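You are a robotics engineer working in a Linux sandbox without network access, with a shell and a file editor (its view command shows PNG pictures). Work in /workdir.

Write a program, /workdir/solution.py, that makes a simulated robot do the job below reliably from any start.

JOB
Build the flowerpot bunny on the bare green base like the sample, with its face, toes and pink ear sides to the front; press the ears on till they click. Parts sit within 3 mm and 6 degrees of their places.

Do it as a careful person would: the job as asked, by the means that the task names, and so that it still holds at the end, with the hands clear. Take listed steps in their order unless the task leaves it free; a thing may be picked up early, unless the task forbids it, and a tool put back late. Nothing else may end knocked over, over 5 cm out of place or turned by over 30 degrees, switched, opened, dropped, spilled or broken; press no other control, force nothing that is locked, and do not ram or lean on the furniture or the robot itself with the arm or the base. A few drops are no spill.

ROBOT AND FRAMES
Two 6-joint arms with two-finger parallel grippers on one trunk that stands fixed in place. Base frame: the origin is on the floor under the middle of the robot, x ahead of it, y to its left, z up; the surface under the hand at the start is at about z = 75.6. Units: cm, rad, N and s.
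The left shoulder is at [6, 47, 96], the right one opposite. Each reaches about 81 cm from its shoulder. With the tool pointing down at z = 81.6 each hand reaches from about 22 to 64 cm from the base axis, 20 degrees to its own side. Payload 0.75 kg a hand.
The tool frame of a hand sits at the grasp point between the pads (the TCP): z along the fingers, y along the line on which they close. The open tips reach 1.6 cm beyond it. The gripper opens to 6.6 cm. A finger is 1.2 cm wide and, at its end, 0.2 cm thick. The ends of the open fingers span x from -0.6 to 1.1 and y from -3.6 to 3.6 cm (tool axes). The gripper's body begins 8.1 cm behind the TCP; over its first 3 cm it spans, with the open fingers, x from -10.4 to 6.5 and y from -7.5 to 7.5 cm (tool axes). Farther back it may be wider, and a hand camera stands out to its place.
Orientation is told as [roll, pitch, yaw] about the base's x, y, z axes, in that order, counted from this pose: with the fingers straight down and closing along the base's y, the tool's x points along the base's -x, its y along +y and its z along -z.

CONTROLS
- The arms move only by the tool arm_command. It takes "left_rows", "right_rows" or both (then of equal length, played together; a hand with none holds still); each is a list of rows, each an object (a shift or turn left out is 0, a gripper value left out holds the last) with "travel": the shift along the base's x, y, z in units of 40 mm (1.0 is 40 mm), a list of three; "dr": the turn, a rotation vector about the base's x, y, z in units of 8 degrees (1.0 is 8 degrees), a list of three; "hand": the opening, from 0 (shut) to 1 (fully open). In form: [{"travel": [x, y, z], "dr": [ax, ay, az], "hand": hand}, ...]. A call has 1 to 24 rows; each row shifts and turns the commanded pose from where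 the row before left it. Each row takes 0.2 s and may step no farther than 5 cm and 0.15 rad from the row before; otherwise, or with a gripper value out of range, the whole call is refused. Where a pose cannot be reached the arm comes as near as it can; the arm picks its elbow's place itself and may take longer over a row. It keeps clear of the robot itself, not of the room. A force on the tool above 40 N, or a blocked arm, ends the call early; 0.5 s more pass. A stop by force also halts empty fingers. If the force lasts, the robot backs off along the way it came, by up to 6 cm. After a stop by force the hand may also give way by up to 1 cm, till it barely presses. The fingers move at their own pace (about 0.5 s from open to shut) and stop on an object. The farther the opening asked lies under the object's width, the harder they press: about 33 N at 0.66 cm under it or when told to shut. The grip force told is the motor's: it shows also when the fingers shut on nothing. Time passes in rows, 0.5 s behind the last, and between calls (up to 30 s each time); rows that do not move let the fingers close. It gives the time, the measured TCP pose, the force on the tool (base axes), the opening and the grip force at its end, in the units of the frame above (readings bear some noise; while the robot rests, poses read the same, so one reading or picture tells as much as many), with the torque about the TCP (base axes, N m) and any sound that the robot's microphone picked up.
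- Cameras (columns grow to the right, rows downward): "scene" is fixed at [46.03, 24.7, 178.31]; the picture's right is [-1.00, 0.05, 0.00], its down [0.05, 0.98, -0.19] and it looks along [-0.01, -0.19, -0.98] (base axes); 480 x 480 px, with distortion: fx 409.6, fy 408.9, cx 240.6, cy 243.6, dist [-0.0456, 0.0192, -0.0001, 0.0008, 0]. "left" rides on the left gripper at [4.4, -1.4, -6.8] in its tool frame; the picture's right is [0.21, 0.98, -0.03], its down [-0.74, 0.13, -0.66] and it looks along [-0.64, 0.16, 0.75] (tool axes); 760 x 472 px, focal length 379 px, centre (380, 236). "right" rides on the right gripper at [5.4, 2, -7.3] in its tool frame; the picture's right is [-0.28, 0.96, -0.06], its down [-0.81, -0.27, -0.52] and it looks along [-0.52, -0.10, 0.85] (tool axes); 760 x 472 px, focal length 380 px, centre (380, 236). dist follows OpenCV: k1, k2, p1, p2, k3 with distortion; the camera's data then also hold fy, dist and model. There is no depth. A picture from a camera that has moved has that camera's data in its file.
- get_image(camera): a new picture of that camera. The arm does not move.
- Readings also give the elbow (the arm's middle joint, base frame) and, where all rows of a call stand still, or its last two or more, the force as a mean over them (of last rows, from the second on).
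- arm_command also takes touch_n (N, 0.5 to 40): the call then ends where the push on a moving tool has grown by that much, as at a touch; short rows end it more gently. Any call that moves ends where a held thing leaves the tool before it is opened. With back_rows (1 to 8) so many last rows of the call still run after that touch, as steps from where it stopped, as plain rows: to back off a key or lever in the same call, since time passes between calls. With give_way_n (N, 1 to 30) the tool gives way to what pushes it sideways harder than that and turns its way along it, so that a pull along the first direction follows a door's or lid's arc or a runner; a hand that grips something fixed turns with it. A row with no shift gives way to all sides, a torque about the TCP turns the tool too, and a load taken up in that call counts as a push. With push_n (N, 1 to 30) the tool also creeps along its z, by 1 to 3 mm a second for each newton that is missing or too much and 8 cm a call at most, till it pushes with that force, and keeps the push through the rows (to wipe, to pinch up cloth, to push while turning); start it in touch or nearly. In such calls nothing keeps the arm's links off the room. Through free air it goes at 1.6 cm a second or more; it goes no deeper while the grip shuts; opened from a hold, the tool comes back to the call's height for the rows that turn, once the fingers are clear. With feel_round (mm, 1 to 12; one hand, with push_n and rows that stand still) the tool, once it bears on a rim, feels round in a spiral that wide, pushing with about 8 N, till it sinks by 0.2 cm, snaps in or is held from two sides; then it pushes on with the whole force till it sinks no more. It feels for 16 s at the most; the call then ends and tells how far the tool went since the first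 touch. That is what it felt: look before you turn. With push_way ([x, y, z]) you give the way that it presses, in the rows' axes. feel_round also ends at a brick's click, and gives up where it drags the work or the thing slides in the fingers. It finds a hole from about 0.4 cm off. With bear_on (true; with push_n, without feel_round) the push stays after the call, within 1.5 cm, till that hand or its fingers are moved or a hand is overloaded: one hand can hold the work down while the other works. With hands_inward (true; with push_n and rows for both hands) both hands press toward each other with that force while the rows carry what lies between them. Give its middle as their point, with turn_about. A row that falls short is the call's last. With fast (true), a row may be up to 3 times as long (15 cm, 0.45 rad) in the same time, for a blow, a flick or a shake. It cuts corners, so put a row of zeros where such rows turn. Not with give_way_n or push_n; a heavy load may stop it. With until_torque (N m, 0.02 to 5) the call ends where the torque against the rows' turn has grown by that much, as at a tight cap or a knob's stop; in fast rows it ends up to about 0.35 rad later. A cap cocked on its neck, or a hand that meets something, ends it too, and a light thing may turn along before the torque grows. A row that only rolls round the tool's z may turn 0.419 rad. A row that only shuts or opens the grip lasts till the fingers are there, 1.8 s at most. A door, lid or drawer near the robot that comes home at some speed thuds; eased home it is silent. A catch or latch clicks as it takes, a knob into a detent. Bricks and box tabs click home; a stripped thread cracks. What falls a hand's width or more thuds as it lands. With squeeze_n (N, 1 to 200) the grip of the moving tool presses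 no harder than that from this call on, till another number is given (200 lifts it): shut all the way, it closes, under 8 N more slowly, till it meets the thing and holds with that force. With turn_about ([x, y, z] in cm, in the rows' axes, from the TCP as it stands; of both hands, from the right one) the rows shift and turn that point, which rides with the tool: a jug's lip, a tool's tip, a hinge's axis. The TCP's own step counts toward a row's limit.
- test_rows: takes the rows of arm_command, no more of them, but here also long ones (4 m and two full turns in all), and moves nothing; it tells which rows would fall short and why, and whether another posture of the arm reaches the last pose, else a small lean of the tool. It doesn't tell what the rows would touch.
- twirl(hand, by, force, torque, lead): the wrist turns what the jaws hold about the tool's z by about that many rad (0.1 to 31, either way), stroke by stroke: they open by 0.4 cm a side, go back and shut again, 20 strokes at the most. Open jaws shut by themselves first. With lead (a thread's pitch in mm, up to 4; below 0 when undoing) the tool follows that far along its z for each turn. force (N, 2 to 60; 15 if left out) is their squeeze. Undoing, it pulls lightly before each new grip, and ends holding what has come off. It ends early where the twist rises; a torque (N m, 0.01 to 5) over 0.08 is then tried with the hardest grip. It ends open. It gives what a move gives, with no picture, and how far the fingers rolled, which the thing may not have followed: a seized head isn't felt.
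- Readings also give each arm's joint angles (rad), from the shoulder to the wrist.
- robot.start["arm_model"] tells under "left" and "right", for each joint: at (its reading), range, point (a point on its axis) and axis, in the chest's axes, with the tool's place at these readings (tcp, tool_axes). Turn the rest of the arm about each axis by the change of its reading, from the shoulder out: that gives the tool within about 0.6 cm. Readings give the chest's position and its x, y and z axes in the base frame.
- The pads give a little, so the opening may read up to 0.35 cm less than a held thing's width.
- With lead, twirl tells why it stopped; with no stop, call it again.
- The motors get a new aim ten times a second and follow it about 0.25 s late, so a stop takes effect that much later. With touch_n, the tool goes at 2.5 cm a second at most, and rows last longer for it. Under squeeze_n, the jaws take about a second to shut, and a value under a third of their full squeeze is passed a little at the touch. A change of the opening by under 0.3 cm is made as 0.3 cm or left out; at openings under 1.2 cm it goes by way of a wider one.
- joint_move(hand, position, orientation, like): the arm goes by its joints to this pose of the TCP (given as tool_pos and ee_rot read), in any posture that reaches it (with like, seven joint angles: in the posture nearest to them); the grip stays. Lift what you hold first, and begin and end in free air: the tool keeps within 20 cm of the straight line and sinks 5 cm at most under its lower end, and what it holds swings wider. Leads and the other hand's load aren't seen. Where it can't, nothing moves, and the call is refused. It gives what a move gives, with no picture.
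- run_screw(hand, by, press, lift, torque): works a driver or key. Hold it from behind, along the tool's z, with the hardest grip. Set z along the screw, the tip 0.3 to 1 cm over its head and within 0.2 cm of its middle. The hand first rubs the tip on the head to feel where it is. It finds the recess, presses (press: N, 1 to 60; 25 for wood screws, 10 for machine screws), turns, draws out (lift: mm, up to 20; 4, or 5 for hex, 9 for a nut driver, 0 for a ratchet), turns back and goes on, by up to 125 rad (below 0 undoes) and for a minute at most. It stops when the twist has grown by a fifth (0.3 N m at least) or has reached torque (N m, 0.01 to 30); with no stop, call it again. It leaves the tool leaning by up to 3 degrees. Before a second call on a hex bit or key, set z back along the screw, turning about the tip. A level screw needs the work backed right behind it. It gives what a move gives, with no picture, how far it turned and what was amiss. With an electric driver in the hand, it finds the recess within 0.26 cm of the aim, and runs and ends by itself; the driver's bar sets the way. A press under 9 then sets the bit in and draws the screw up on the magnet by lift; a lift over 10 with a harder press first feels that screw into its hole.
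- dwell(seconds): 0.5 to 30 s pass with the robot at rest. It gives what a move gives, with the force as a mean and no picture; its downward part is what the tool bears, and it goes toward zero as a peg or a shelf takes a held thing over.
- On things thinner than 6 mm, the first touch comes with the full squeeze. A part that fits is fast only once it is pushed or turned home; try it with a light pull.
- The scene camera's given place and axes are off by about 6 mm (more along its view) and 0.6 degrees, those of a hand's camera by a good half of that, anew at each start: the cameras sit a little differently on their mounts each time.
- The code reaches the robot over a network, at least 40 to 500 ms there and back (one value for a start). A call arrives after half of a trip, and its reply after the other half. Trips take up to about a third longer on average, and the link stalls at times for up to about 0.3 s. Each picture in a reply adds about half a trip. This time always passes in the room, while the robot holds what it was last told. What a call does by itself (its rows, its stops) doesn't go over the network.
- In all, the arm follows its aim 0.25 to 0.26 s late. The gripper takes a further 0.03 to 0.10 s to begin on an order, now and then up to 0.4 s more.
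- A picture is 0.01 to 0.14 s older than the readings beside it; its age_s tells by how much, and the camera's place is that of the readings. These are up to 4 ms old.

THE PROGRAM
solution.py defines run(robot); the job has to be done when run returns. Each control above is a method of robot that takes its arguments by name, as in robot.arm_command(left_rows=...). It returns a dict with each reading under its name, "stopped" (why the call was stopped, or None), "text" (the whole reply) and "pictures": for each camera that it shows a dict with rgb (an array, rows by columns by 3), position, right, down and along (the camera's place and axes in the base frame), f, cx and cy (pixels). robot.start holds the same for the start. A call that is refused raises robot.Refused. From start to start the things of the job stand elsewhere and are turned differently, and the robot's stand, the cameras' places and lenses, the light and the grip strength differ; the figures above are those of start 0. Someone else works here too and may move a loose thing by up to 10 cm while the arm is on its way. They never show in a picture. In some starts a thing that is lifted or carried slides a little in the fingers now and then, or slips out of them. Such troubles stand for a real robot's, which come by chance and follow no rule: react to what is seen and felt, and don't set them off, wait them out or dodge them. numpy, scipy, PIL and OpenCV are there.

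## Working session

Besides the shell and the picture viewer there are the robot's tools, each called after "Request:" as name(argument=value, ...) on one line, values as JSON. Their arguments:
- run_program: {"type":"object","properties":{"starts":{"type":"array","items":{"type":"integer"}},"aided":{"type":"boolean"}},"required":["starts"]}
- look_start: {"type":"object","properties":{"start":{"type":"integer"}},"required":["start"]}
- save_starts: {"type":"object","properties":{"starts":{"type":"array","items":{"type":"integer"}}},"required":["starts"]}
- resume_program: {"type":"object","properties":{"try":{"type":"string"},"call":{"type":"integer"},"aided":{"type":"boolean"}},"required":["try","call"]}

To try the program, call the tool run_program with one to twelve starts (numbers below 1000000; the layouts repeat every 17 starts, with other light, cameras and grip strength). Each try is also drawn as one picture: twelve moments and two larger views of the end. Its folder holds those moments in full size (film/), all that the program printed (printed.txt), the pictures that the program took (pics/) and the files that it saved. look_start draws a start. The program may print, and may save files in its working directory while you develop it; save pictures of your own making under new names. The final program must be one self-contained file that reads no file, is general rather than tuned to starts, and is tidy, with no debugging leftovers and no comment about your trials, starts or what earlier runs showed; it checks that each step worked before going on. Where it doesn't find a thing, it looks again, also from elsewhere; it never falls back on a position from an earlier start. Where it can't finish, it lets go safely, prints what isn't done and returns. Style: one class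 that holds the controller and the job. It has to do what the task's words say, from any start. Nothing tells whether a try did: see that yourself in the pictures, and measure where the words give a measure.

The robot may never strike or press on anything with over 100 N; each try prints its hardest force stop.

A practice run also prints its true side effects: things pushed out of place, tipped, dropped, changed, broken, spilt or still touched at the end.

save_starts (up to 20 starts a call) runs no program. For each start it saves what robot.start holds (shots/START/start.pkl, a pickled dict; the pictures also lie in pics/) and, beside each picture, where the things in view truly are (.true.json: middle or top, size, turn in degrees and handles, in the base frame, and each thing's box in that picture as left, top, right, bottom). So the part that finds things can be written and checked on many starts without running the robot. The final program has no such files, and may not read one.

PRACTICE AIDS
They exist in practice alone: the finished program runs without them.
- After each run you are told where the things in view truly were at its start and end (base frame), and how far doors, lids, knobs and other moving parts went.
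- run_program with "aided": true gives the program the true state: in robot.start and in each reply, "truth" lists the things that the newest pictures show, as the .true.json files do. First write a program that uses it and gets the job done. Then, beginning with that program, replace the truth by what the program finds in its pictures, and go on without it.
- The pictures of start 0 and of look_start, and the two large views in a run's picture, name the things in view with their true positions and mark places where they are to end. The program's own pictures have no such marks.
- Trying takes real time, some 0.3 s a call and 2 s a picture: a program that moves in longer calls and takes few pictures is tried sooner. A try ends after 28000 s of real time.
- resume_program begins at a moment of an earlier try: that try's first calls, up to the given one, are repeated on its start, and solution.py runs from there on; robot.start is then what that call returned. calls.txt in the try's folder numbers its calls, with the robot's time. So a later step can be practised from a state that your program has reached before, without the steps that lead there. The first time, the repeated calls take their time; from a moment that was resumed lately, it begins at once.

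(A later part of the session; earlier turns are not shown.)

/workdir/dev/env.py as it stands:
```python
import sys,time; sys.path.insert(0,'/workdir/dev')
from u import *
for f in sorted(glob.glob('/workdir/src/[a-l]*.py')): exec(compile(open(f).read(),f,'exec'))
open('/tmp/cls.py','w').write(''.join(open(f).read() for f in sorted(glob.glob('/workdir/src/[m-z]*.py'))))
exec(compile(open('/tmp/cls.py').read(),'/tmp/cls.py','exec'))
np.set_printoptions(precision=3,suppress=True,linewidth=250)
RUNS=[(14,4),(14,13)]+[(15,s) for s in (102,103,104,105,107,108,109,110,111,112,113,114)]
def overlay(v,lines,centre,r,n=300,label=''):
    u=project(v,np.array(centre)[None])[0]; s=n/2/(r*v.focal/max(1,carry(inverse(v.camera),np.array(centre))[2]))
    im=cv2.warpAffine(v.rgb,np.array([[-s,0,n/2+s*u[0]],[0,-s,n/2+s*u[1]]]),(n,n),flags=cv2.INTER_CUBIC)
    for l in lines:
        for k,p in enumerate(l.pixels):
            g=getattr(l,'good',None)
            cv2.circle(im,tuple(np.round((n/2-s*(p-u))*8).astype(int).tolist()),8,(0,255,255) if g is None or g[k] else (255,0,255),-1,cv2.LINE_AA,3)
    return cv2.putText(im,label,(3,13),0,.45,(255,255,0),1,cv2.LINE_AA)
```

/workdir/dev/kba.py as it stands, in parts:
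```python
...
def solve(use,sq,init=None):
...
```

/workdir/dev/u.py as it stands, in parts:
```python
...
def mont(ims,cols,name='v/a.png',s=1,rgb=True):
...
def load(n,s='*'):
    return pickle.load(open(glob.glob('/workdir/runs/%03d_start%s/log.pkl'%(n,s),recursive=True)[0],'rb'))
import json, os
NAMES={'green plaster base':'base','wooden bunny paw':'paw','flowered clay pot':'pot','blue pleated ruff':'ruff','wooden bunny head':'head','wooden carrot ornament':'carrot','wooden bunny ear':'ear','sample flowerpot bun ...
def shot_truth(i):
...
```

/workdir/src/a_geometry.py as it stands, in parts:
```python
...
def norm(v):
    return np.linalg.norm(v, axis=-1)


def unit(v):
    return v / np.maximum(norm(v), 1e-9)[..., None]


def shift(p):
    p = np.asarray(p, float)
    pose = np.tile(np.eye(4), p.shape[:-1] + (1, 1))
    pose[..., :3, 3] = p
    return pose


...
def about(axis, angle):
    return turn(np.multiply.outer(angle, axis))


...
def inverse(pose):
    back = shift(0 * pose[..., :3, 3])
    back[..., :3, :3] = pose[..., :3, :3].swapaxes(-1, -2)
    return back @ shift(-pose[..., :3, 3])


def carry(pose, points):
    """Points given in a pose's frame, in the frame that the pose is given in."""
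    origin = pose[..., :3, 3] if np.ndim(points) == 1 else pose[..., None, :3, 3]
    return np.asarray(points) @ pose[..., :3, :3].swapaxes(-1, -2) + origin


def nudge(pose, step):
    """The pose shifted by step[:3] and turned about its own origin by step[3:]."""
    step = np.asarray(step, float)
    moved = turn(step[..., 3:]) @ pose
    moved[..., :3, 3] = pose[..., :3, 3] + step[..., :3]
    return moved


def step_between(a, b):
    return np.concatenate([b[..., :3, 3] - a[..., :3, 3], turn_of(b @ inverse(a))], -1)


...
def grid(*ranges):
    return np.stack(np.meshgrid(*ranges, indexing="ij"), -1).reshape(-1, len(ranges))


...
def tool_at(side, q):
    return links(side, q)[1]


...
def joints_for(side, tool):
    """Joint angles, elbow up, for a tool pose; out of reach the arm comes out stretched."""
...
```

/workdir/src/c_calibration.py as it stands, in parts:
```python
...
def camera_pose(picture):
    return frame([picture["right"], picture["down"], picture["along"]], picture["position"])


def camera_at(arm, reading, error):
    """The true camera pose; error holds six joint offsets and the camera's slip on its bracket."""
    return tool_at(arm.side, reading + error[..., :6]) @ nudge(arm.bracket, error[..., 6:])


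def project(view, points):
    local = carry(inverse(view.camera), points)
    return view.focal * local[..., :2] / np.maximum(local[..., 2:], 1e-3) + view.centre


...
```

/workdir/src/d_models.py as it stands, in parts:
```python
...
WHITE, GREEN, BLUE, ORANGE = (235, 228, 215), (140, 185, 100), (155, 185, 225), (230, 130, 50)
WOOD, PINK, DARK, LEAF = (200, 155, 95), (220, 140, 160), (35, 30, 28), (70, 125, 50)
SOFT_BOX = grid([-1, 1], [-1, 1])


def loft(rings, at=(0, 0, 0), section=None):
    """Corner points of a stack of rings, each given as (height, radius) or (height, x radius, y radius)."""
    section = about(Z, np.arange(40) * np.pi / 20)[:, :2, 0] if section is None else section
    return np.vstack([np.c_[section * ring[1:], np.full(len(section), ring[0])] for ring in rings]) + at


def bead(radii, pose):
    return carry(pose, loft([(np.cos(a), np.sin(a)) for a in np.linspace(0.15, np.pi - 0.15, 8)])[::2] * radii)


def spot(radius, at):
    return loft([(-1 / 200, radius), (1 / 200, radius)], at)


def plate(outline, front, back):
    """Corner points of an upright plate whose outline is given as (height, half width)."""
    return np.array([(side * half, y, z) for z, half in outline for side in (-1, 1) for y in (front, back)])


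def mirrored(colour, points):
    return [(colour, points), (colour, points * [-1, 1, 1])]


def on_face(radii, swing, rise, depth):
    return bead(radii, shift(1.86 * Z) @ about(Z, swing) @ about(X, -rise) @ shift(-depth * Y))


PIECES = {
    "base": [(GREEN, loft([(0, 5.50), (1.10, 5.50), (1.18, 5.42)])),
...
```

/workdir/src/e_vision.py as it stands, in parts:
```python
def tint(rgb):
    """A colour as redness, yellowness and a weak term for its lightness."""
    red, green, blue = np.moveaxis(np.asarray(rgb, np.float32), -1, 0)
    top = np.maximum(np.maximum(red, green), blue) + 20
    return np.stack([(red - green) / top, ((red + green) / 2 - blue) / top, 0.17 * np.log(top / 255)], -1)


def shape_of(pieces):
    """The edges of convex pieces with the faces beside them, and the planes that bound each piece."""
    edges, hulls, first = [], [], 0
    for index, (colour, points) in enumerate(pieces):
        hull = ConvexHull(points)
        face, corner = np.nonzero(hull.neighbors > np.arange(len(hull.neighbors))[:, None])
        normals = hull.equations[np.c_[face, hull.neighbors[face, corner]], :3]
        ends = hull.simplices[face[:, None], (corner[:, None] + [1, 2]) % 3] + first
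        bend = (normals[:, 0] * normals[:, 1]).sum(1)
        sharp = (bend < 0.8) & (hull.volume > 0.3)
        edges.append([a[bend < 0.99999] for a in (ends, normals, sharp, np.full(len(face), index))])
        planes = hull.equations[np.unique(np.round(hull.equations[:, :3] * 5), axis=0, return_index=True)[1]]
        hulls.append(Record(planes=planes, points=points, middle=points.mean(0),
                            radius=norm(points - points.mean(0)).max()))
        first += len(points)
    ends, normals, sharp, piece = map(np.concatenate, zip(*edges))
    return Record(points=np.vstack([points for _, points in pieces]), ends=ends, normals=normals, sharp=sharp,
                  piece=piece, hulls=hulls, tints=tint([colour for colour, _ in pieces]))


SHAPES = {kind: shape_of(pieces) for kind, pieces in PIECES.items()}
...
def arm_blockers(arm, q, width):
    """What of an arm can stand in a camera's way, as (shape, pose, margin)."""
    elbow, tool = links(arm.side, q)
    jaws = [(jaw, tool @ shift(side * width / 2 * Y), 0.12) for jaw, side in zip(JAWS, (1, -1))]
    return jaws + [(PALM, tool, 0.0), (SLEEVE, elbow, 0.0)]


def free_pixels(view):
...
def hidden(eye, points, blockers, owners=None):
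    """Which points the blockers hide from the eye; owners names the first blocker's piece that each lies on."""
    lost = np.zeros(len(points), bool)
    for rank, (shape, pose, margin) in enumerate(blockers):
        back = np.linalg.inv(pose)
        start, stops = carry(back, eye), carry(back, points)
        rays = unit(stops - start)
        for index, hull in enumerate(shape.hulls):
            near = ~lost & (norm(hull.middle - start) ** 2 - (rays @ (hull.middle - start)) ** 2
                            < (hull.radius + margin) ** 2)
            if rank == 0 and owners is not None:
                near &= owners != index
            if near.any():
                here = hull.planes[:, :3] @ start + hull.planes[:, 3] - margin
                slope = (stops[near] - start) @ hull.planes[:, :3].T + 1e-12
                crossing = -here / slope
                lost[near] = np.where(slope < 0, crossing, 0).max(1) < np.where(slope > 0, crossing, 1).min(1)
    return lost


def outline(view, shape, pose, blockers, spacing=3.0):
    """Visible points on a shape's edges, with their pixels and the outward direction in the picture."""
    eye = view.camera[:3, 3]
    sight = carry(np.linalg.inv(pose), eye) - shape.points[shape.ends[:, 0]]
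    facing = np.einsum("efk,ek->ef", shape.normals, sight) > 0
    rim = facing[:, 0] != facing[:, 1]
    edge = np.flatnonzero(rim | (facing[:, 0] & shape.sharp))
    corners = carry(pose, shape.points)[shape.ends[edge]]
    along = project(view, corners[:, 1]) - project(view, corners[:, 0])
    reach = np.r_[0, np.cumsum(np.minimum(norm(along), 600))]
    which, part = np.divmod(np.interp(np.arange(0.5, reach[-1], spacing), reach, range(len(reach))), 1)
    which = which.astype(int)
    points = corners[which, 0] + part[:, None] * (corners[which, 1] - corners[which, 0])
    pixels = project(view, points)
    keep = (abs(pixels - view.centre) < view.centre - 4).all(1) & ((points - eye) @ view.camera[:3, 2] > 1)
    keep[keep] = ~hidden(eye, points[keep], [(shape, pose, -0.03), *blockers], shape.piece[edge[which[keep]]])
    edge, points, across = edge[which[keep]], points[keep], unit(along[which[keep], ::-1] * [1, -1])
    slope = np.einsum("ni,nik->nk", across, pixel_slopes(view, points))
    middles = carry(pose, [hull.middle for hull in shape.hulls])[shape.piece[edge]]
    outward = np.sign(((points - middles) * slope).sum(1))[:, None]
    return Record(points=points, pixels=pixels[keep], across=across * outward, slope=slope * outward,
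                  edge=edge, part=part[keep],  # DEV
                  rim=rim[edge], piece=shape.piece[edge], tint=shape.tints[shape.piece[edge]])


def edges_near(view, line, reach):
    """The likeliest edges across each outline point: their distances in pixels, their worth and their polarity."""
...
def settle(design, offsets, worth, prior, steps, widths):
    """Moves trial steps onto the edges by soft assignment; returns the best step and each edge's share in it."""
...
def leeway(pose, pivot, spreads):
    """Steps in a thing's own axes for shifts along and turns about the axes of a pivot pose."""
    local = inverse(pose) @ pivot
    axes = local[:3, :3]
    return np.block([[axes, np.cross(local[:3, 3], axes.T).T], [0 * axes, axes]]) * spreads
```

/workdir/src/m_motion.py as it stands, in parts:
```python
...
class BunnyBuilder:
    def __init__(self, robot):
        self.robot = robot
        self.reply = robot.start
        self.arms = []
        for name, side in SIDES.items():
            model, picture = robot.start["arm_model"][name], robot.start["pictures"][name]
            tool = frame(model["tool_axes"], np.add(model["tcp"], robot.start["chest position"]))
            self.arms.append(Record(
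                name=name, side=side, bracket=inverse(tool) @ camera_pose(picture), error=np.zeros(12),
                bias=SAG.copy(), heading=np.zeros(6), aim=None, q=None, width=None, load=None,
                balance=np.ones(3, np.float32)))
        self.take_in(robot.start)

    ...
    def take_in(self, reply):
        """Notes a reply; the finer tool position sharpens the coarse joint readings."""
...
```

View /workdir/v/a.png

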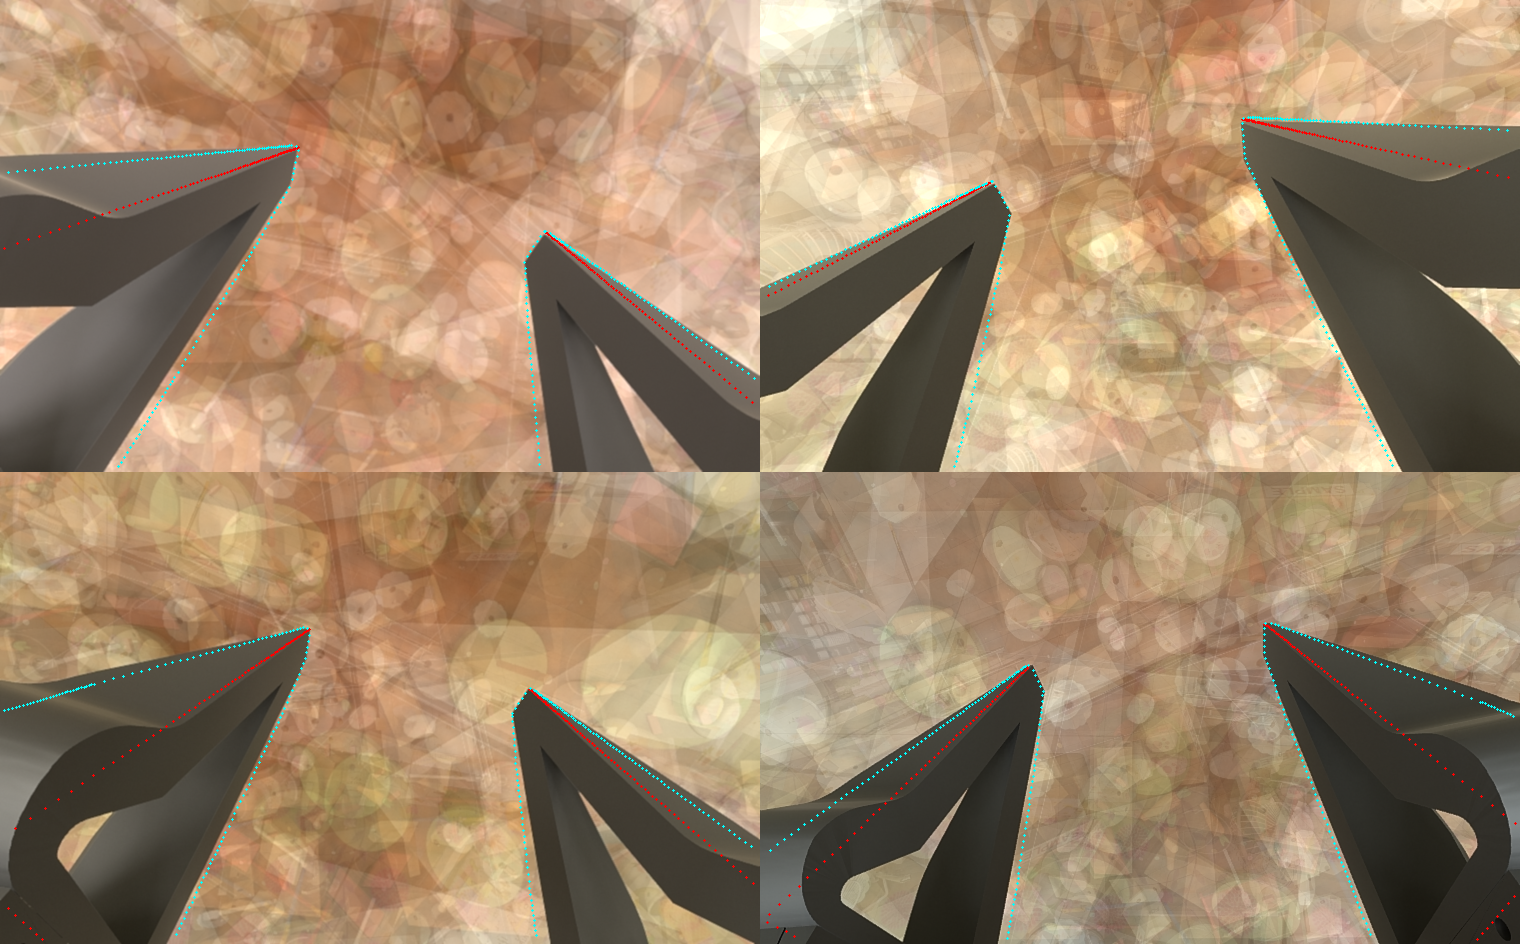

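```bash
cd /workdir && cat > src/n_seeing.py <<'E'
    # ------------------------------------------------------------ seeing

    def view_of(self, arm, picture):
        reading = joints_for(arm.side, camera_pose(picture) @ inverse(arm.bracket))
        view = Record(arm=arm, rgb=np.ascontiguousarray(picture["rgb"], np.uint8), focal=picture["f"],
                      centre=np.array([picture["cx"], picture["cy"]]) - 0.5, reading=reading,
                      stances=[(a, reading if a is arm else a.q - a.error[:6], a.width) for a in self.arms])
        return self.register(view)

    def register(self, view):
        """Works out from the calibration where the camera and the hands stood for a view."""
        view.camera = camera_at(view.arm, view.reading, view.arm.error)
        view.tools = {a.name: tool_at(a.side, q + a.error[:6]) for a, q, _ in view.stances}
        view.blockers = [b for a, q, width in view.stances for b in arm_blockers(a, q + a.error[:6], width)]
        view.free = free_pixels(view)
        return view

    def snap(self, arm):
        return self.view_of(arm, self.robot.get_image(camera=arm.name)["pictures"][arm.name])

    def place_of(self, thing, view=None):
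        """A thing's pose in the room; that of a held thing is kept relative to the tool."""
        if thing.hand is None:
            return thing.pose
        return (view.tools[thing.hand.name] if view else thing.hand.tool) @ thing.pose

    def solid(self, thing, view=None):
        return SHAPES[thing.kind], self.place_of(thing, view) @ np.diag([self.scale] * 3 + [1])

    def trace(self, view, thing, reach):
        """A thing's outline in a view with the edges found near it, or None where it is out of sight."""
        shape, pose = self.solid(thing, view)
        if (abs(project(view, pose[:3, 3]) - view.centre) > view.centre + 500).any():
            return None
        others = [(*self.solid(other, view), 0.0) for other in self.things if other is not thing]
        line = outline(view, shape, pose, view.blockers + others)
        if len(line.points) < 6:
            return None
        line.offsets, line.worth, line.polarity = edges_near(view, line, reach)
        slope, local = line.slope @ pose[:3, :3] / self.scale, (line.points - pose[:3, 3]) @ pose[:3, :3] / self.scale
        line.by_pose, line.by_scale = np.c_[slope, np.cross(local, slope)], (local * slope).sum(1)
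        line.by_camera = -np.c_[line.slope, np.cross(line.points - view.camera[:3, 3], line.slope)]
        line.thing = thing
        return line

    def fit(self, views, moves, reaches=(8, 3), calibration=None):
        """Fits things to views. Each move (things, pivot, spreads) lets some things move together.

        With calibration, a square root of the covariance of the arms' errors, these and the
        things' common scale are fitted too. Returns the outlines with how well each point is met.
        """
        things = list({id(thing): thing for group, _, _ in moves for thing in group}.values())
        ways = [np.hstack([leeway(self.place_of(thing), pivot, spreads) * any(t is thing for t in group)
                           for group, pivot, spreads in moves]) for thing in things]
        own = 6 * len(moves)
        shared = own + (0 if calibration is None else 25)
        total = np.zeros(shared + 7 * len(views))
        views = [Record(**vars(view)) for view in views]
        lines = []
        for reach in reaches:
            lines, blocks = [], []
            for index, view in enumerate(views):
                mine = slice(shared + 7 * index, shared + 7 * index + 7)
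                steady = camera_at(view.arm, view.reading, view.arm.error + 1e-5 * np.eye(13, 12))
                view.camera = nudge(steady[-1], total[mine][:6] * VIEW_NOISE[:6])
                for thing, way in zip(things, ways):
                    line = self.trace(view, thing, reach)
                    if line:
                        block = np.zeros((len(line.points), len(total)))
                        block[:, :own] = line.by_pose @ way
                        block[:, mine] = np.c_[line.by_camera, line.polarity[:, 0]] * VIEW_NOISE
                        if calibration is not None:
                            block[:, own] = 0.04 * line.by_scale
                            block[:, own + 1:shared] = (line.by_camera @ step_between(steady[-1], steady[:-1]).T / 1e-5
                                                        @ calibration.reshape(2, 12, 24)[int(view.arm.side < 0)])
                        line.offsets -= block[:, mine][:, 6:] * total[mine][6]
                        line.view = index
                        line.block, line.v = block, view  # DEV
                        lines.append(line)
                        blocks.append(block)
            if not lines:
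                break
            design = np.vstack(blocks)
            offsets, worth = np.vstack([a.offsets for a in lines]), np.vstack([a.worth for a in lines])
            step = np.zeros(len(total))
            if reach > 4:
                some = slice(None, None, 1 + len(design) // 900)
                trials = self.random.normal(size=(40, own)) * np.linspace(0, 1.2, 40)[:, None]
                widths = np.geomspace(np.tile([reach / 2, reach / 4], 20), 0.8, 10)
                step[:own] = settle(design[some, :own], offsets[some], worth[some], total[:own], trials, widths)[0]
            widths = np.geomspace(min(reach / 2, 1.5), 0.7, 5)
            step, match, _ = settle(design, offsets, worth, total, step[None], widths)
            for line, met in zip(lines, np.split(match.max(1), np.cumsum([len(a.points) for a in lines]))):
                line.met = met
            total += step
            for thing, way in zip(things, ways):
                thing.pose = thing.pose @ nudge(np.eye(4), way @ step[:own])
            if calibration is not None:
                self.scale *= 1 + 0.04 * step[own]
                for arm, change in zip(self.arms, np.split(calibration @ step[own + 1:shared], 2)):
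                    arm.error = arm.error + change
        self.total = total  # DEV
        return lines

E
python3 - <<'E'
import re
p='/workdir/src/m_motion.py'; s=open(p).read()
s=s.replace("        self.arms = []\n","        self.random = np.random.default_rng(0)\n        self.things, self.scale, self.table = [], 1.0, TABLE_GUESS\n        self.arms = []\n")
s=s.replace("SAG = ","TABLE_GUESS = 75.6\nVIEW_NOISE = np.array([0.03, 0.03, 0.03, 1e-3, 1e-3, 1e-3, 0.25])\nSAG = ",1)
open(p,'w').write(s)
p='/workdir/src/e_vision.py'; s=open(p).read()
s+='''
def support(lines, thing=None, view=None):
    """The share of the outlines, of one thing or view or of all, that the pictures bear out."""
    met = [a.met[a.rim] for a in lines if (thing is None or a.thing is thing) and view in (None, a.view)]
    return sum(map(np.sum, met)) / (sum(map(len, met)) + 8)

'''
open(p,'w').write(s)
E
cat > dev/old16.py <<'E'
OFF={'left':np.array([0.0155,0.0028,0.0022,-0.0221,-0.0223,0.0062]),'right':np.array([-0.0102,-0.0009,0.0062,0.0089,0.0088,-0.0558])}
MNT={'left':nudge(np.eye(4),[.004,-.373,.476,-.0004,.0002,0]),'right':nudge(np.eye(4),[.228,.3325,.348,-.0074,.0047,.0026])}
def old(n,b=None):
    L=load(n)
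    if b is None:
        b=BunnyBuilder(Record(start=L[0][1])); b.table=76.7
        for a in b.arms: a.error=np.r_[OFF[a.name],step_between(a.bracket,a.bracket@MNT[a.name])]
        b.arms[0].balance=np.float32([.96,1.03,.98]); b.arms[1].balance=np.float32([1,.98,1.1])
    V=[]
    for t,x in L:
        if t=='pic' and x['c']!='scene':
            b.take_in(x['r']); v=b.view_of(b.arms[x['c']=='right'],x['p']); v.tag=x['tag']; V.append(v)
    return b,V
def thing_of(t,z=None):
    k=NAMES[t['name']]; T=shift([*t['centre'][:2],t['foot_top_z'][0]])@about(Z,np.radians(t['yaw']))
    if k=='carrot' and t['tilt']>45: T=shift(t['centre'])@about(Z,np.radians(t['yaw']))@about(X,np.radians(84))@shift(-3*Z)
    if k=='sample': k='plinth'
    return Record(kind=k,pose=T,hand=None)
E
cat > /tmp/a.py <<'E'
exec(open('dev/env.py').read()); exec(open('dev/old16.py').read())
b,V6=old(6); V11=old(11,b)[1]; V12=old(12,b)[1]
b.things=[thing_of(t) for t in b.robot.start['truth'] if t['name'] in NAMES]
g=lambda k:[t for t in b.things if t.kind==k]
base=g('base')[0]; base.pose=shift([37.7,17.4,76.7])@about(Z,np.radians(-83))
V=V6[9::2]; t0=time.time()
for t in b.things:
    p=t.pose; L=b.fit(V,[([t],shift(t.pose[:3,3]),[.2,.2,.03,.003,.003,.05])]); print(t.kind,support(L).round(2),step_between(p,t.pose),len(L),round(time.time()-t0,1))
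L=b.fit(V,[([t],shift(t.pose[:3,3]),[.2,.2,.03,.003,.003,.05]) for t in b.things],(3,))
ims=[]
for t in b.things:
    for l in sorted([l for l in L if l.thing is t],key=lambda l:-len(l.points))[:2]:
        l.good=l.met>.25; ims.append(overlay(l.v,[l],l.points.mean(0),1.1*norm(l.points-l.points.mean(0)).max(),250))
mont(ims,6)
pickle.dump([(t.kind,t.pose) for t in b.things],open('/tmp/t6.pkl','wb'))
E
python3 /tmp/a.py
```

```text
base 0.62 [ 0.037 -0.278  0.216  0.002 -0.01  -0.01 ] 33 0.5
paw 0.49 [-0.029 -0.185 -0.007 -0.007 -0.012 -0.008] 22 0.7
paw 0.49 [-0.065 -0.139 -0.009 -0.006 -0.015 -0.012] 24 0.9
pot 0.56 [ 0.124 -0.275  0.004 -0.     0.    -0.033] 13 1.1
ruff 0.4 [-0.197 -0.229 -0.224  0.     0.001  0.026] 26 1.3
head 0.65 [-0.007 -0.386  0.038  0.004 -0.002 -0.014] 26 1.5
carrot 0.59 [-0.277 -0.221 -0.103  0.004  0.004  0.019] 30 1.7
ear 0.63 [-0.115 -0.247 -0.01  -0.001 -0.002 -0.017] 28 2.0
ear 0.69 [-0.12  -0.159  0.004 -0.002  0.003 -0.032] 26 2.2
holder 0.77 [-0.118 -0.222 -0.11  -0.004 -0.005 -0.016] 27 2.5
plinth 0.3 [-0.23  -0.334 -0.055 -0.004  0.    -0.016] 24 2.8
```

View /workdir/v/a.png

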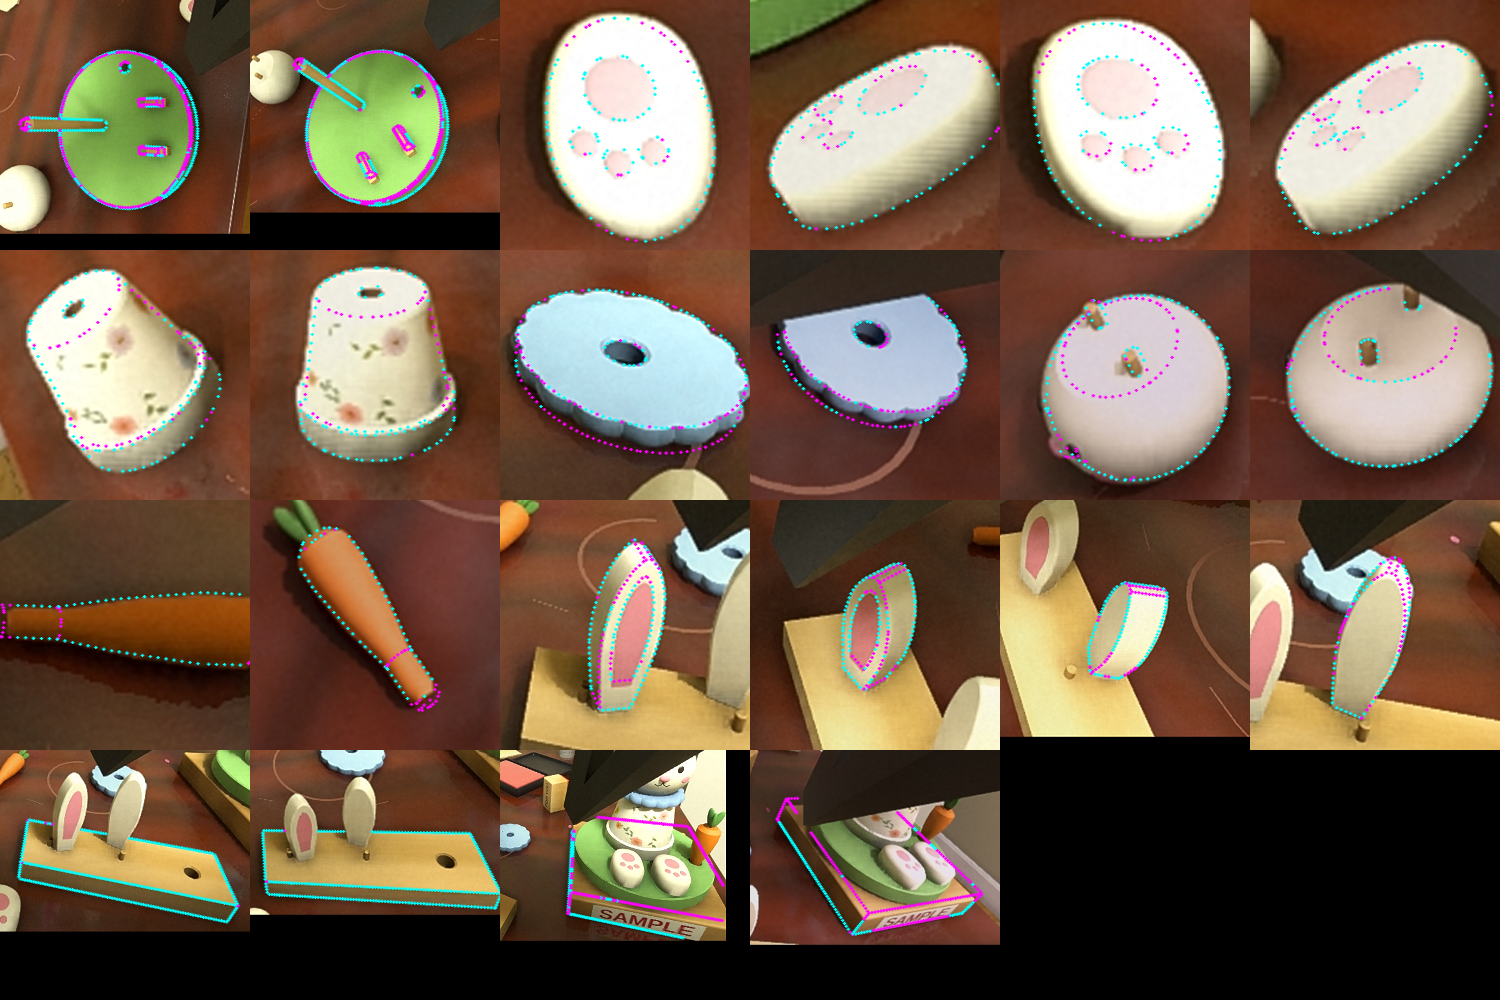

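```bash
cd /workdir && python3 - <<'E'
p='src/e_vision.py'; s=open(p).read()
s=s.replace("(hull.volume > 0.3)","(hull.volume > 4)")
s=s.replace('''        hulls.append(Record(planes=planes, points=points, middle=points.mean(0),
                            radius=norm(points - points.mean(0)).max()))
''','''        hulls.append(Record(planes=planes, points=points))
''')
s=s.replace('''piece=piece, hulls=hulls, tints=tint([colour for colour, _ in pieces]))''','''piece=piece, hulls=hulls, tints=tint([colour for colour, _ in pieces]),
                  middles=np.array([points.mean(0) for _, points in pieces]),
                  radii=np.array([norm(points - points.mean(0)).max() for _, points in pieces]))''')
i=s.index("        rays = unit(stops - start)"); j=s.index("    return lost")
s=s[:i]+'''        towards = shape.middles - start
        grazed = norm(towards) ** 2 - (unit(stops - start) @ towards.T) ** 2 < (shape.radii + margin) ** 2
        if rank == 0 and owners is not None:
            grazed[range(len(points)), owners] = False
        for index in np.flatnonzero(grazed.any(0)):
            near, planes = grazed[:, index] & ~lost, shape.hulls[index].planes
            slope = (stops[near] - start) @ planes[:, :3].T + 1e-12
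            crossing = (margin - planes[:, :3] @ start - planes[:, 3]) / slope
            lost[near] = np.where(slope < 0, crossing, 0).max(1) < np.where(slope > 0, crossing, 1).min(1)
'''+s[j:]
s=s.replace("carry(pose, [hull.middle for hull in shape.hulls])","carry(pose, shape.middles)")
open(p,'w').write(s)
p='src/d_models.py'; s=open(p).read()
s=s[:s.index("def on_face")]+'''def oval(power):
    return np.sign(ROUND) * abs(ROUND) ** power


def on_face(radii, swing, rise, depth):
    return bead(radii, shift(1.86 * Z) @ about(Z, swing) @ about(X, -rise) @ shift(-depth * Y))


PIECES = {
    "base": [(GREEN, loft([(0, 5.50), (1.25, 5.50), (1.35, 5.42)])),
             (WOOD, loft([(1.35, 0.36), (9.12, 0.36), (9.25, 0.26)], (0, 1.24, 0))),
             *mirrored(WOOD, loft([(1.35, 0.25, 0.75), (1.80, 0.25, 0.75), (2.10, 0.18, 0.68)], (1.58, -2.85, 0), SQUARE)),
             (DARK, spot(0.41, (4.20, -0.70, 1.35)))],
    "paw": [(WHITE, loft([(0, 1.14, 1.65), (0.90, 1.14, 1.65), (1.15, 1.09, 1.59), (1.32, 0.98, 1.46),
                          (1.40, 0.80, 1.25)], section=oval(0.93))),
            (PINK, spot(0.50, (0, 0.35, 1.41))), (PINK, spot(0.20, (0, -0.77, 1.41))),
            *mirrored(PINK, spot(0.20, (0.47, -0.53, 1.41)))],
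    "pot": [(WHITE, loft([(0, 2.70), (1.00, 2.69)])), (WHITE, loft([(1.00, 2.50), (4.80, 1.86), (4.95, 1.74)])),
            (DARK, spot(0.43, (0, 0, 4.95)))],
    "ruff": [(BLUE, loft([(0, 2.15), (0.60, 2.15), (0.88, 0.90)])), (DARK, spot(0.43, (0, 0, 0.88))),
             *[(BLUE, loft([(0, 0.55), (0.59, 0.55)], 1.87 * way)[::2])
               for way in about(Z, np.arange(16) * np.pi / 8)[:, :3, 0]]],
    "head": [(WHITE, loft([(z, np.sqrt(2.42 ** 2 - (z - 1.86) ** 2)) for z in np.linspace(0, 3.76, 16)])),
             *mirrored(WOOD, loft([(3.76, 0.19), (4.47, 0.19), (4.55, 0.12)], (1.00, 0, 0))),
             *mirrored(DARK, on_face((0.20, 0.10, 0.26), 0.42, 0.15, 2.40)),
             *mirrored(PINK, on_face((0.36, 0.08, 0.30), 0.75, -0.21, 2.39)),
             (PINK, on_face((0.33, 0.18, 0.24), 0, -0.16, 2.43))],
    "ear": [(WHITE, plate([(0, 0.47), (1, 0.66), (2, 0.82), (3, 0.87), (4, 0.77), (4.60, 0.62), (5.20, 0.37),
                           (5.55, 0.10)], -0.45, 0.45)),
            (PINK, plate([(1.20, 0.33), (2, 0.48), (3, 0.54), (4, 0.44), (4.70, 0.25), (5.00, 0.05)],
                         -0.45 - 1 / 50, -0.45))],
    "carrot": [(ORANGE, loft([(0, 0.26), (0.12, 0.36), (2, 0.36)])),
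               (ORANGE, loft([(0.60, 1 / 4), (2.20, 0.56), (3.80, 0.76), (4.45, 0.74), (4.75, 0.45)]))],
    "holder": [(WOOD, loft([(0, 6.20, 1.90), (1.55, 6.20, 1.90)], section=SQUARE))],
    "plinth": [(WOOD, loft([(0, 5.75), (2.20, 5.75)], section=SQUARE))],
    "finger": [(DARK, np.array([
        (-0.11, 0.01, 1.61), (0.91, 0.02, 1.62), (-0.12, 0.15, 1.59), (0.89, 0.16, 1.60),
        (-2.70, 0.65, -4), (1.70, 0.60, -4), (-2.50, 2.70, -4), (1.80, 2.60, -4),
        (-3.30, 0.95, -7), (2.61, 0.96, -7), (-3.00, 2.71, -7), (2.40, 2.72, -7)]))],
}
FINGER = PIECES["finger"][0][1]

'''
s=s.replace("SOFT_BOX = grid([-1, 1], [-1, 1])","SQUARE, ROUND = grid([-1, 1], [-1, 1]), about(Z, np.arange(40) * np.pi / 20)[:, :2, 0]").replace("section=None","section=ROUND").replace("    section = about(Z, np.arange(40) * np.pi / 20)[:, :2, 0] if section is None else section\n","")
open(p,'w').write(s)
E
cat > dev/shapefit.py <<'E'
import re
class ShapeFit:
    def __init__(s):
        s.txt=open('src/d_models.py').read(); s.i=s.txt.index('PIECES = {'); s.j=s.txt.index('\n}\n',s.i)+3
        body=s.txt[s.i:s.j]; s.keys=[]; s.parts=[]; last=0; kind=None
        for m in re.finditer(r'"(\w+)":|(\d+\.\d+)',body):
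            if m.group(1): kind=m.group(1); continue
            k=(kind,m.group(2))
            if k not in s.keys: s.keys.append(k)
            s.parts+=[body[last:m.start()],s.keys.index(k)]; last=m.end()
        s.parts.append(body[last:]); s.x=np.array([float(k[1]) for k in s.keys]); s.x0=s.x.copy()
    def text(s,x,f='%.7f'): return ''.join(p if isinstance(p,str) else f%x[p] for p in s.parts)
    def pieces(s,x): return eval(s.text(x)[9:],globals())
    def begin(s):
        P=s.pieces(s.x); pts=lambda P,k:np.vstack([p for c,p in P[k]])
        for k in P: SHAPES[k]=shape_of(P[k])
        s.ids={k:[i for i,a in enumerate(s.keys) if a[0]==k] for k in P}
        s.D={k:np.stack([(pts(s.pieces(s.x+1e-3*np.eye(len(s.x))[i]),k)-pts(P,k))/1e-3 for i in s.ids[k]],-1) for k in P}
        n=len(s.x); s.H=np.zeros((n,n)); s.g=np.zeros(n); s.sup={}
    def add(s,b,lines,width=.8):
        if not lines: return
        n=len(s.x); m=lines[0].block.shape[1]; H=np.zeros((n+m,n+m)); g=np.zeros(n+m)
        for l in lines:
            k=l.thing.kind; sh,T=b.solid(l.thing,l.v); e=sh.ends[l.edge]
            d=s.D[k][e[:,0]]*(1-l.part)[:,None,None]+s.D[k][e[:,1]]*l.part[:,None,None]
            c=np.flatnonzero(abs(l.block).sum(0)); J=np.c_[np.einsum('ni,nik->nk',l.slope@T[:3,:3],d),l.block[:,c]]; c=np.r_[s.ids[k],n+c]
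            w=l.worth*np.exp(-.5*(l.offsets/width)**2); w/=w.sum(1,keepdims=True)+.15
            H[np.ix_(c,c)]+=(J.T*w.sum(1))@J; g[c]+=J.T@(w*l.offsets).sum(1); s.sup.setdefault(k,[]).append(l.met[l.rim])
        A=np.linalg.solve(H[n:,n:]+np.eye(m),np.c_[H[n:,:n],g[n:]-b.total]); s.H+=H[:n,:n]-H[:n,n:]@A[:,:-1]; s.g+=g[:n]-H[:n,n:]@A[:,-1]
    def step(s,sig=.05):
        d=np.linalg.solve(s.H+np.eye(len(s.x))/sig**2,s.g-(s.x-s.x0)/sig**2); s.x+=1.5*d
        print(abs(d).max().round(3),{k:round(float(np.concatenate(v).mean()),2) for k,v in s.sup.items()})
    def write(s): open('src/d_models.py','w').write(s.txt[:s.i]+s.text(s.x,'%.3f')+s.txt[s.j:]); print(s.text(s.x,'%.3f'))
E
cat > dev/sf1.py <<'E'
exec(open('dev/env.py').read()); exec(open('dev/old16.py').read()); exec(open('dev/shapefit.py').read())
b,V6=old(6); V11=old(11,b)[1]+old(12,b)[1]
T6=[Record(kind=k,pose=p,hand=None) for k,p in pickle.load(open('/tmp/t6.pkl','rb'))]
for t in T6:
    if t.kind not in('carrot','ear'): t.pose[2,3]=76.7
pl=T6[-1].pose@shift(2.2*Z)
S=[Record(kind=k,pose=pl@shift(p),hand=None) for k,p in [('base',(0,0,0)),('paw',(1.58,-2.85,1.35)),('paw',(-1.58,-2.85,1.35)),('pot',(0,1.25,1.35)),('ruff',(0,1.25,6.3)),('head',(0,1.25,7.2)),('ear',(1,1.25,11)),('ear',(-1,1.25,11)),('carrot',(4.2,-.7,.4))]]
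def flat(t):
    if t.kind!='carrot': t.pose=shift(t.pose[:3,3])@about(Z,np.arctan2(t.pose[1,0],t.pose[0,0]))
tag=lambda *a:[v for v in V11 if v.tag in a]
VS=V6[9::2]+tag('clay pot above','clay pot at','head above','head at','ruff above','sample','paw at','paw above','ear above','ear at')
held=[]
for k,nm in(('pot','clay pot'),('head','head'),('paw','paw'),('ear','ear'),('carrot','carrot')):
    T=tag(nm+' shut')[0].tools['left']; t=min([t for t in T6 if t.kind==k],key=lambda t:norm(t.pose[:3,3]-T[:3,3]))
    held.append((Record(kind=k,pose=inverse(T)@t.pose,hand=b.arms[0]),tag(nm+' lifted',nm+' show')))
F=ShapeFit(); N0=VIEW_NOISE.copy()
for it in range(16):
    F.begin(); b.things=T6+S; w=max(.8,3*.8**it); VIEW_NOISE[:]=N0
    for t in b.things: flat(t)
    if it in(0,3,6):
        for t in b.things: b.fit(VS,[([t],shift(t.pose[:3,3]),[.15,.15,.2 if any(t is a for a in S) else 0,0,0,.15 if t.kind=='ruff' else .05])],(8,))
    mv=[([t],shift(t.pose[:3,3]),[.2,.2,.1*(t.kind in('ear','carrot') or any(t is a for a in S)),*[.02*(t.kind=='carrot')]*2,.05]) for t in b.things]+[(b.things,np.eye(4),[0,0,.2,0,0,0])]
    b.fit(VS,mv,(3,),np.diag(np.tile(np.repeat([.002,.002,.03,.001],3),2))); b.scale=1
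    for v in V6+V11: b.register(v)
    F.add(b,b.fit(VS,mv,(3,4)),w)
    VIEW_NOISE[:6]*=3
    for t,V in held:
        b.things=[t]; P=b.place_of(t)
        F.add(b,b.fit(V,[([t],P@shift(2*Z),[.15]*3+[.06]*3)],(12,4,4) if it<3 else (4,4)),w)
    F.step(.1)
F.write()
for t in S: print(t.kind,step_between(np.eye(4),inverse(S[0].pose)@t.pose))
print(step_between(np.eye(4),inverse(T6[-1].pose)@S[0].pose),[(t.kind,t.pose[2,3].round(2),np.degrees(np.arccos(t.pose[2,2])).round(1)) for t in T6[5:9]])
b.things=T6+S; VIEW_NOISE[:]=N0; L=b.fit(VS,mv,(3,3)); ims=[]
for t,V in held: b.things=[t]; L+=b.fit(V,[([t],b.place_of(t),[.15]*3+[.06]*3)],(4,3,3))
for k in SHAPES:
    for l in sorted([l for l in L if l.thing.kind==k],key=lambda l:-len(l.points))[:{'holder':1,'plinth':1,'base':4}.get(k,3)]:
        l.good=l.met>.25; ims.append(overlay(l.v,[l],l.points.mean(0),1.1*norm(l.points-l.points.mean(0)).max(),250))
mont(ims,6)
E
python3 dev/sf1.py 2>&1 | tail -52
```

```text
0.166 {'base': 0.56, 'paw': 0.49, 'head': 0.59, 'carrot': 0.66, 'pot': 0.57, 'ruff': 0.45, 'ear': 0.61, 'holder': 0.7, 'plinth': 0.55}
0.155 {'base': 0.56, 'paw': 0.65, 'head': 0.59, 'carrot': 0.67, 'pot': 0.57, 'ruff': 0.46, 'ear': 0.57, 'holder': 0.7, 'plinth': 0.55}
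0.104 {'base': 0.56, 'paw': 0.66, 'head': 0.59, 'carrot': 0.67, 'pot': 0.57, 'ruff': 0.47, 'ear': 0.61, 'holder': 0.69, 'plinth': 0.55}
0.156 {'base': 0.56, 'paw': 0.68, 'head': 0.58, 'carrot': 0.66, 'pot': 0.57, 'ruff': 0.44, 'ear': 0.57, 'holder': 0.68, 'plinth': 0.53}
0.105 {'base': 0.56, 'paw': 0.49, 'head': 0.58, 'carrot': 0.67, 'pot': 0.57, 'ruff': 0.5, 'ear': 0.61, 'holder': 0.68, 'plinth': 0.54}
0.106 {'base': 0.57, 'paw': 0.63, 'head': 0.58, 'carrot': 0.67, 'pot': 0.57, 'ruff': 0.51, 'ear': 0.57, 'holder': 0.65, 'plinth': 0.53}
0.106 {'base': 0.58, 'paw': 0.64, 'head': 0.58, 'carrot': 0.67, 'pot': 0.57, 'ruff': 0.51, 'ear': 0.59, 'holder': 0.63, 'plinth': 0.52}
0.106 {'base': 0.58, 'paw': 0.64, 'head': 0.58, 'carrot': 0.67, 'pot': 0.57, 'ruff': 0.53, 'ear': 0.56, 'holder': 0.63, 'plinth': 0.52}
0.106 {'base': 0.58, 'paw': 0.64, 'head': 0.57, 'carrot': 0.67, 'pot': 0.57, 'ruff': 0.52, 'ear': 0.61, 'holder': 0.63, 'plinth': 0.52}
PIECES = {
    "base": [(GREEN, loft([(0, 5.452), (1.250, 5.452), (1.316, 5.539)])),
             (WOOD, loft([(1.316, 0.375), (9.020, 0.375), (9.164, 0.199)], (0, 1.158, 0))),
             *mirrored(WOOD, loft([(1.316, 0.212, 0.707), (1.800, 0.212, 0.707), (2.037, 0.280, 0.750)], (1.530, -3.415, 0), SQUARE)),
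             (DARK, spot(0.383, (4.202, -0.760, 1.316)))],
    "paw": [(WHITE, loft([(0, 1.119, 1.626), (0.900, 1.119, 1.626), (0.959, 1.124, 1.646), (1.238, 1.004, 1.454),
                          (1.357, 0.875, 1.345)], section=oval(0.843))),
            (PINK, spot(0.497, (0, 0.297, 1.339))), (PINK, spot(0.202, (0, -0.844, 1.339))),
            *mirrored(PINK, spot(0.202, (0.480, -0.607, 1.339)))],
    "pot": [(WHITE, loft([(0, 2.734), (1.107, 2.763)])), (WHITE, loft([(1.107, 2.758), (4.878, 1.909), (4.930, 1.858)])),
            (DARK, spot(0.436, (0, 0, 4.930)))],
    "ruff": [(BLUE, loft([(0, 2.374), (0.553, 2.374), (0.949, 0.899)])), (DARK, spot(0.330, (0, 0, 0.949))),
             *[(BLUE, loft([(0, 2.389), (0.553, 2.389)], -0.000 * way)[::2])
               for way in about(Z, np.arange(16) * np.pi / 8)[:, :3, 0]]],
    "head": [(WHITE, loft([(z, np.sqrt(2.470 ** 2 - (z - 1.887) ** 2)) for z in np.linspace(0, 3.787, 16)])),
             *mirrored(WOOD, loft([(3.787, 0.188), (4.461, 0.188), (4.508, 0.150)], (0.993, 0, 0))),
             *mirrored(DARK, on_face((0.212, 0.059, 0.233), 0.379, 0.247, 2.482)),
             *mirrored(PINK, on_face((0.366, 0.065, 0.262), 0.660, -0.118, 2.461)),
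             (PINK, on_face((0.340, 0.197, 0.203), 0, -0.034, 2.470))],
    "ear": [(WHITE, plate([(0, 0.510), (1, 0.673), (2, 0.794), (3, 0.870), (4, 0.787), (4.584, 0.664), (5.202, 0.422),
                           (5.564, 0.090)], -0.458, 0.458)),
            (PINK, plate([(1.082, 0.300), (2, 0.533), (3, 0.505), (4, 0.431), (4.647, 0.248), (4.854, 0.082)],
                         -0.458 - 1 / 50, -0.458))],
    "carrot": [(ORANGE, loft([(0, 0.258), (0.194, 0.363), (2, 0.363)])),
               (ORANGE, loft([(0.554, 1 / 4), (2.416, 0.639), (3.634, 0.760), (4.366, 0.738), (4.654, 0.463)]))],
    "holder": [(WOOD, loft([(0, 6.227, 1.924), (1.445, 6.227, 1.924)], section=SQUARE))],
    "plinth": [(WOOD, loft([(0, 5.709), (1.867, 5.709)], section=SQUARE))],
    "finger": [(DARK, np.array([
        (-0.110, 0.010, 1.610), (0.910, 0.020, 1.620), (-0.120, 0.150, 1.590), (0.890, 0.160, 1.600),
        (-2.700, 0.650, -4), (1.700, 0.600, -4), (-2.500, 2.700, -4), (1.800, 2.600, -4),
        (-3.300, 0.950, -7), (2.610, 0.960, -7), (-3.000, 2.710, -7), (2.400, 2.720, -7)]))],
}

base [0. 0. 0. 0. 0. 0.]
paw [ 1.544 -3.409  1.483  0.     0.     0.008]
paw [-1.502 -3.435  1.485  0.     0.     0.011]
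pot [-0.02   1.157  1.4    0.     0.    -0.051]
ruff [-0.024  1.17   6.539  0.     0.     0.098]
head [-0.023  1.171  7.241  0.     0.     0.009]
ear [ 0.998  1.198 11.082  0.     0.    -0.029]
ear [-1.017  1.191 11.084  0.     0.     0.005]
carrot [ 4.199 -0.686  0.364  0.004 -0.002  0.062]
[ 0.025 -0.012  2.092  0.     0.    -0.01 ] [('head', np.float64(76.67), np.float64(0.0)), ('carrot', np.float64(76.95), np.float64(84.9)), ('ear', np.float64(78.15), np.float64(0.0)), ('ear', np.float64(78.14), np.float64(0.0))]
```

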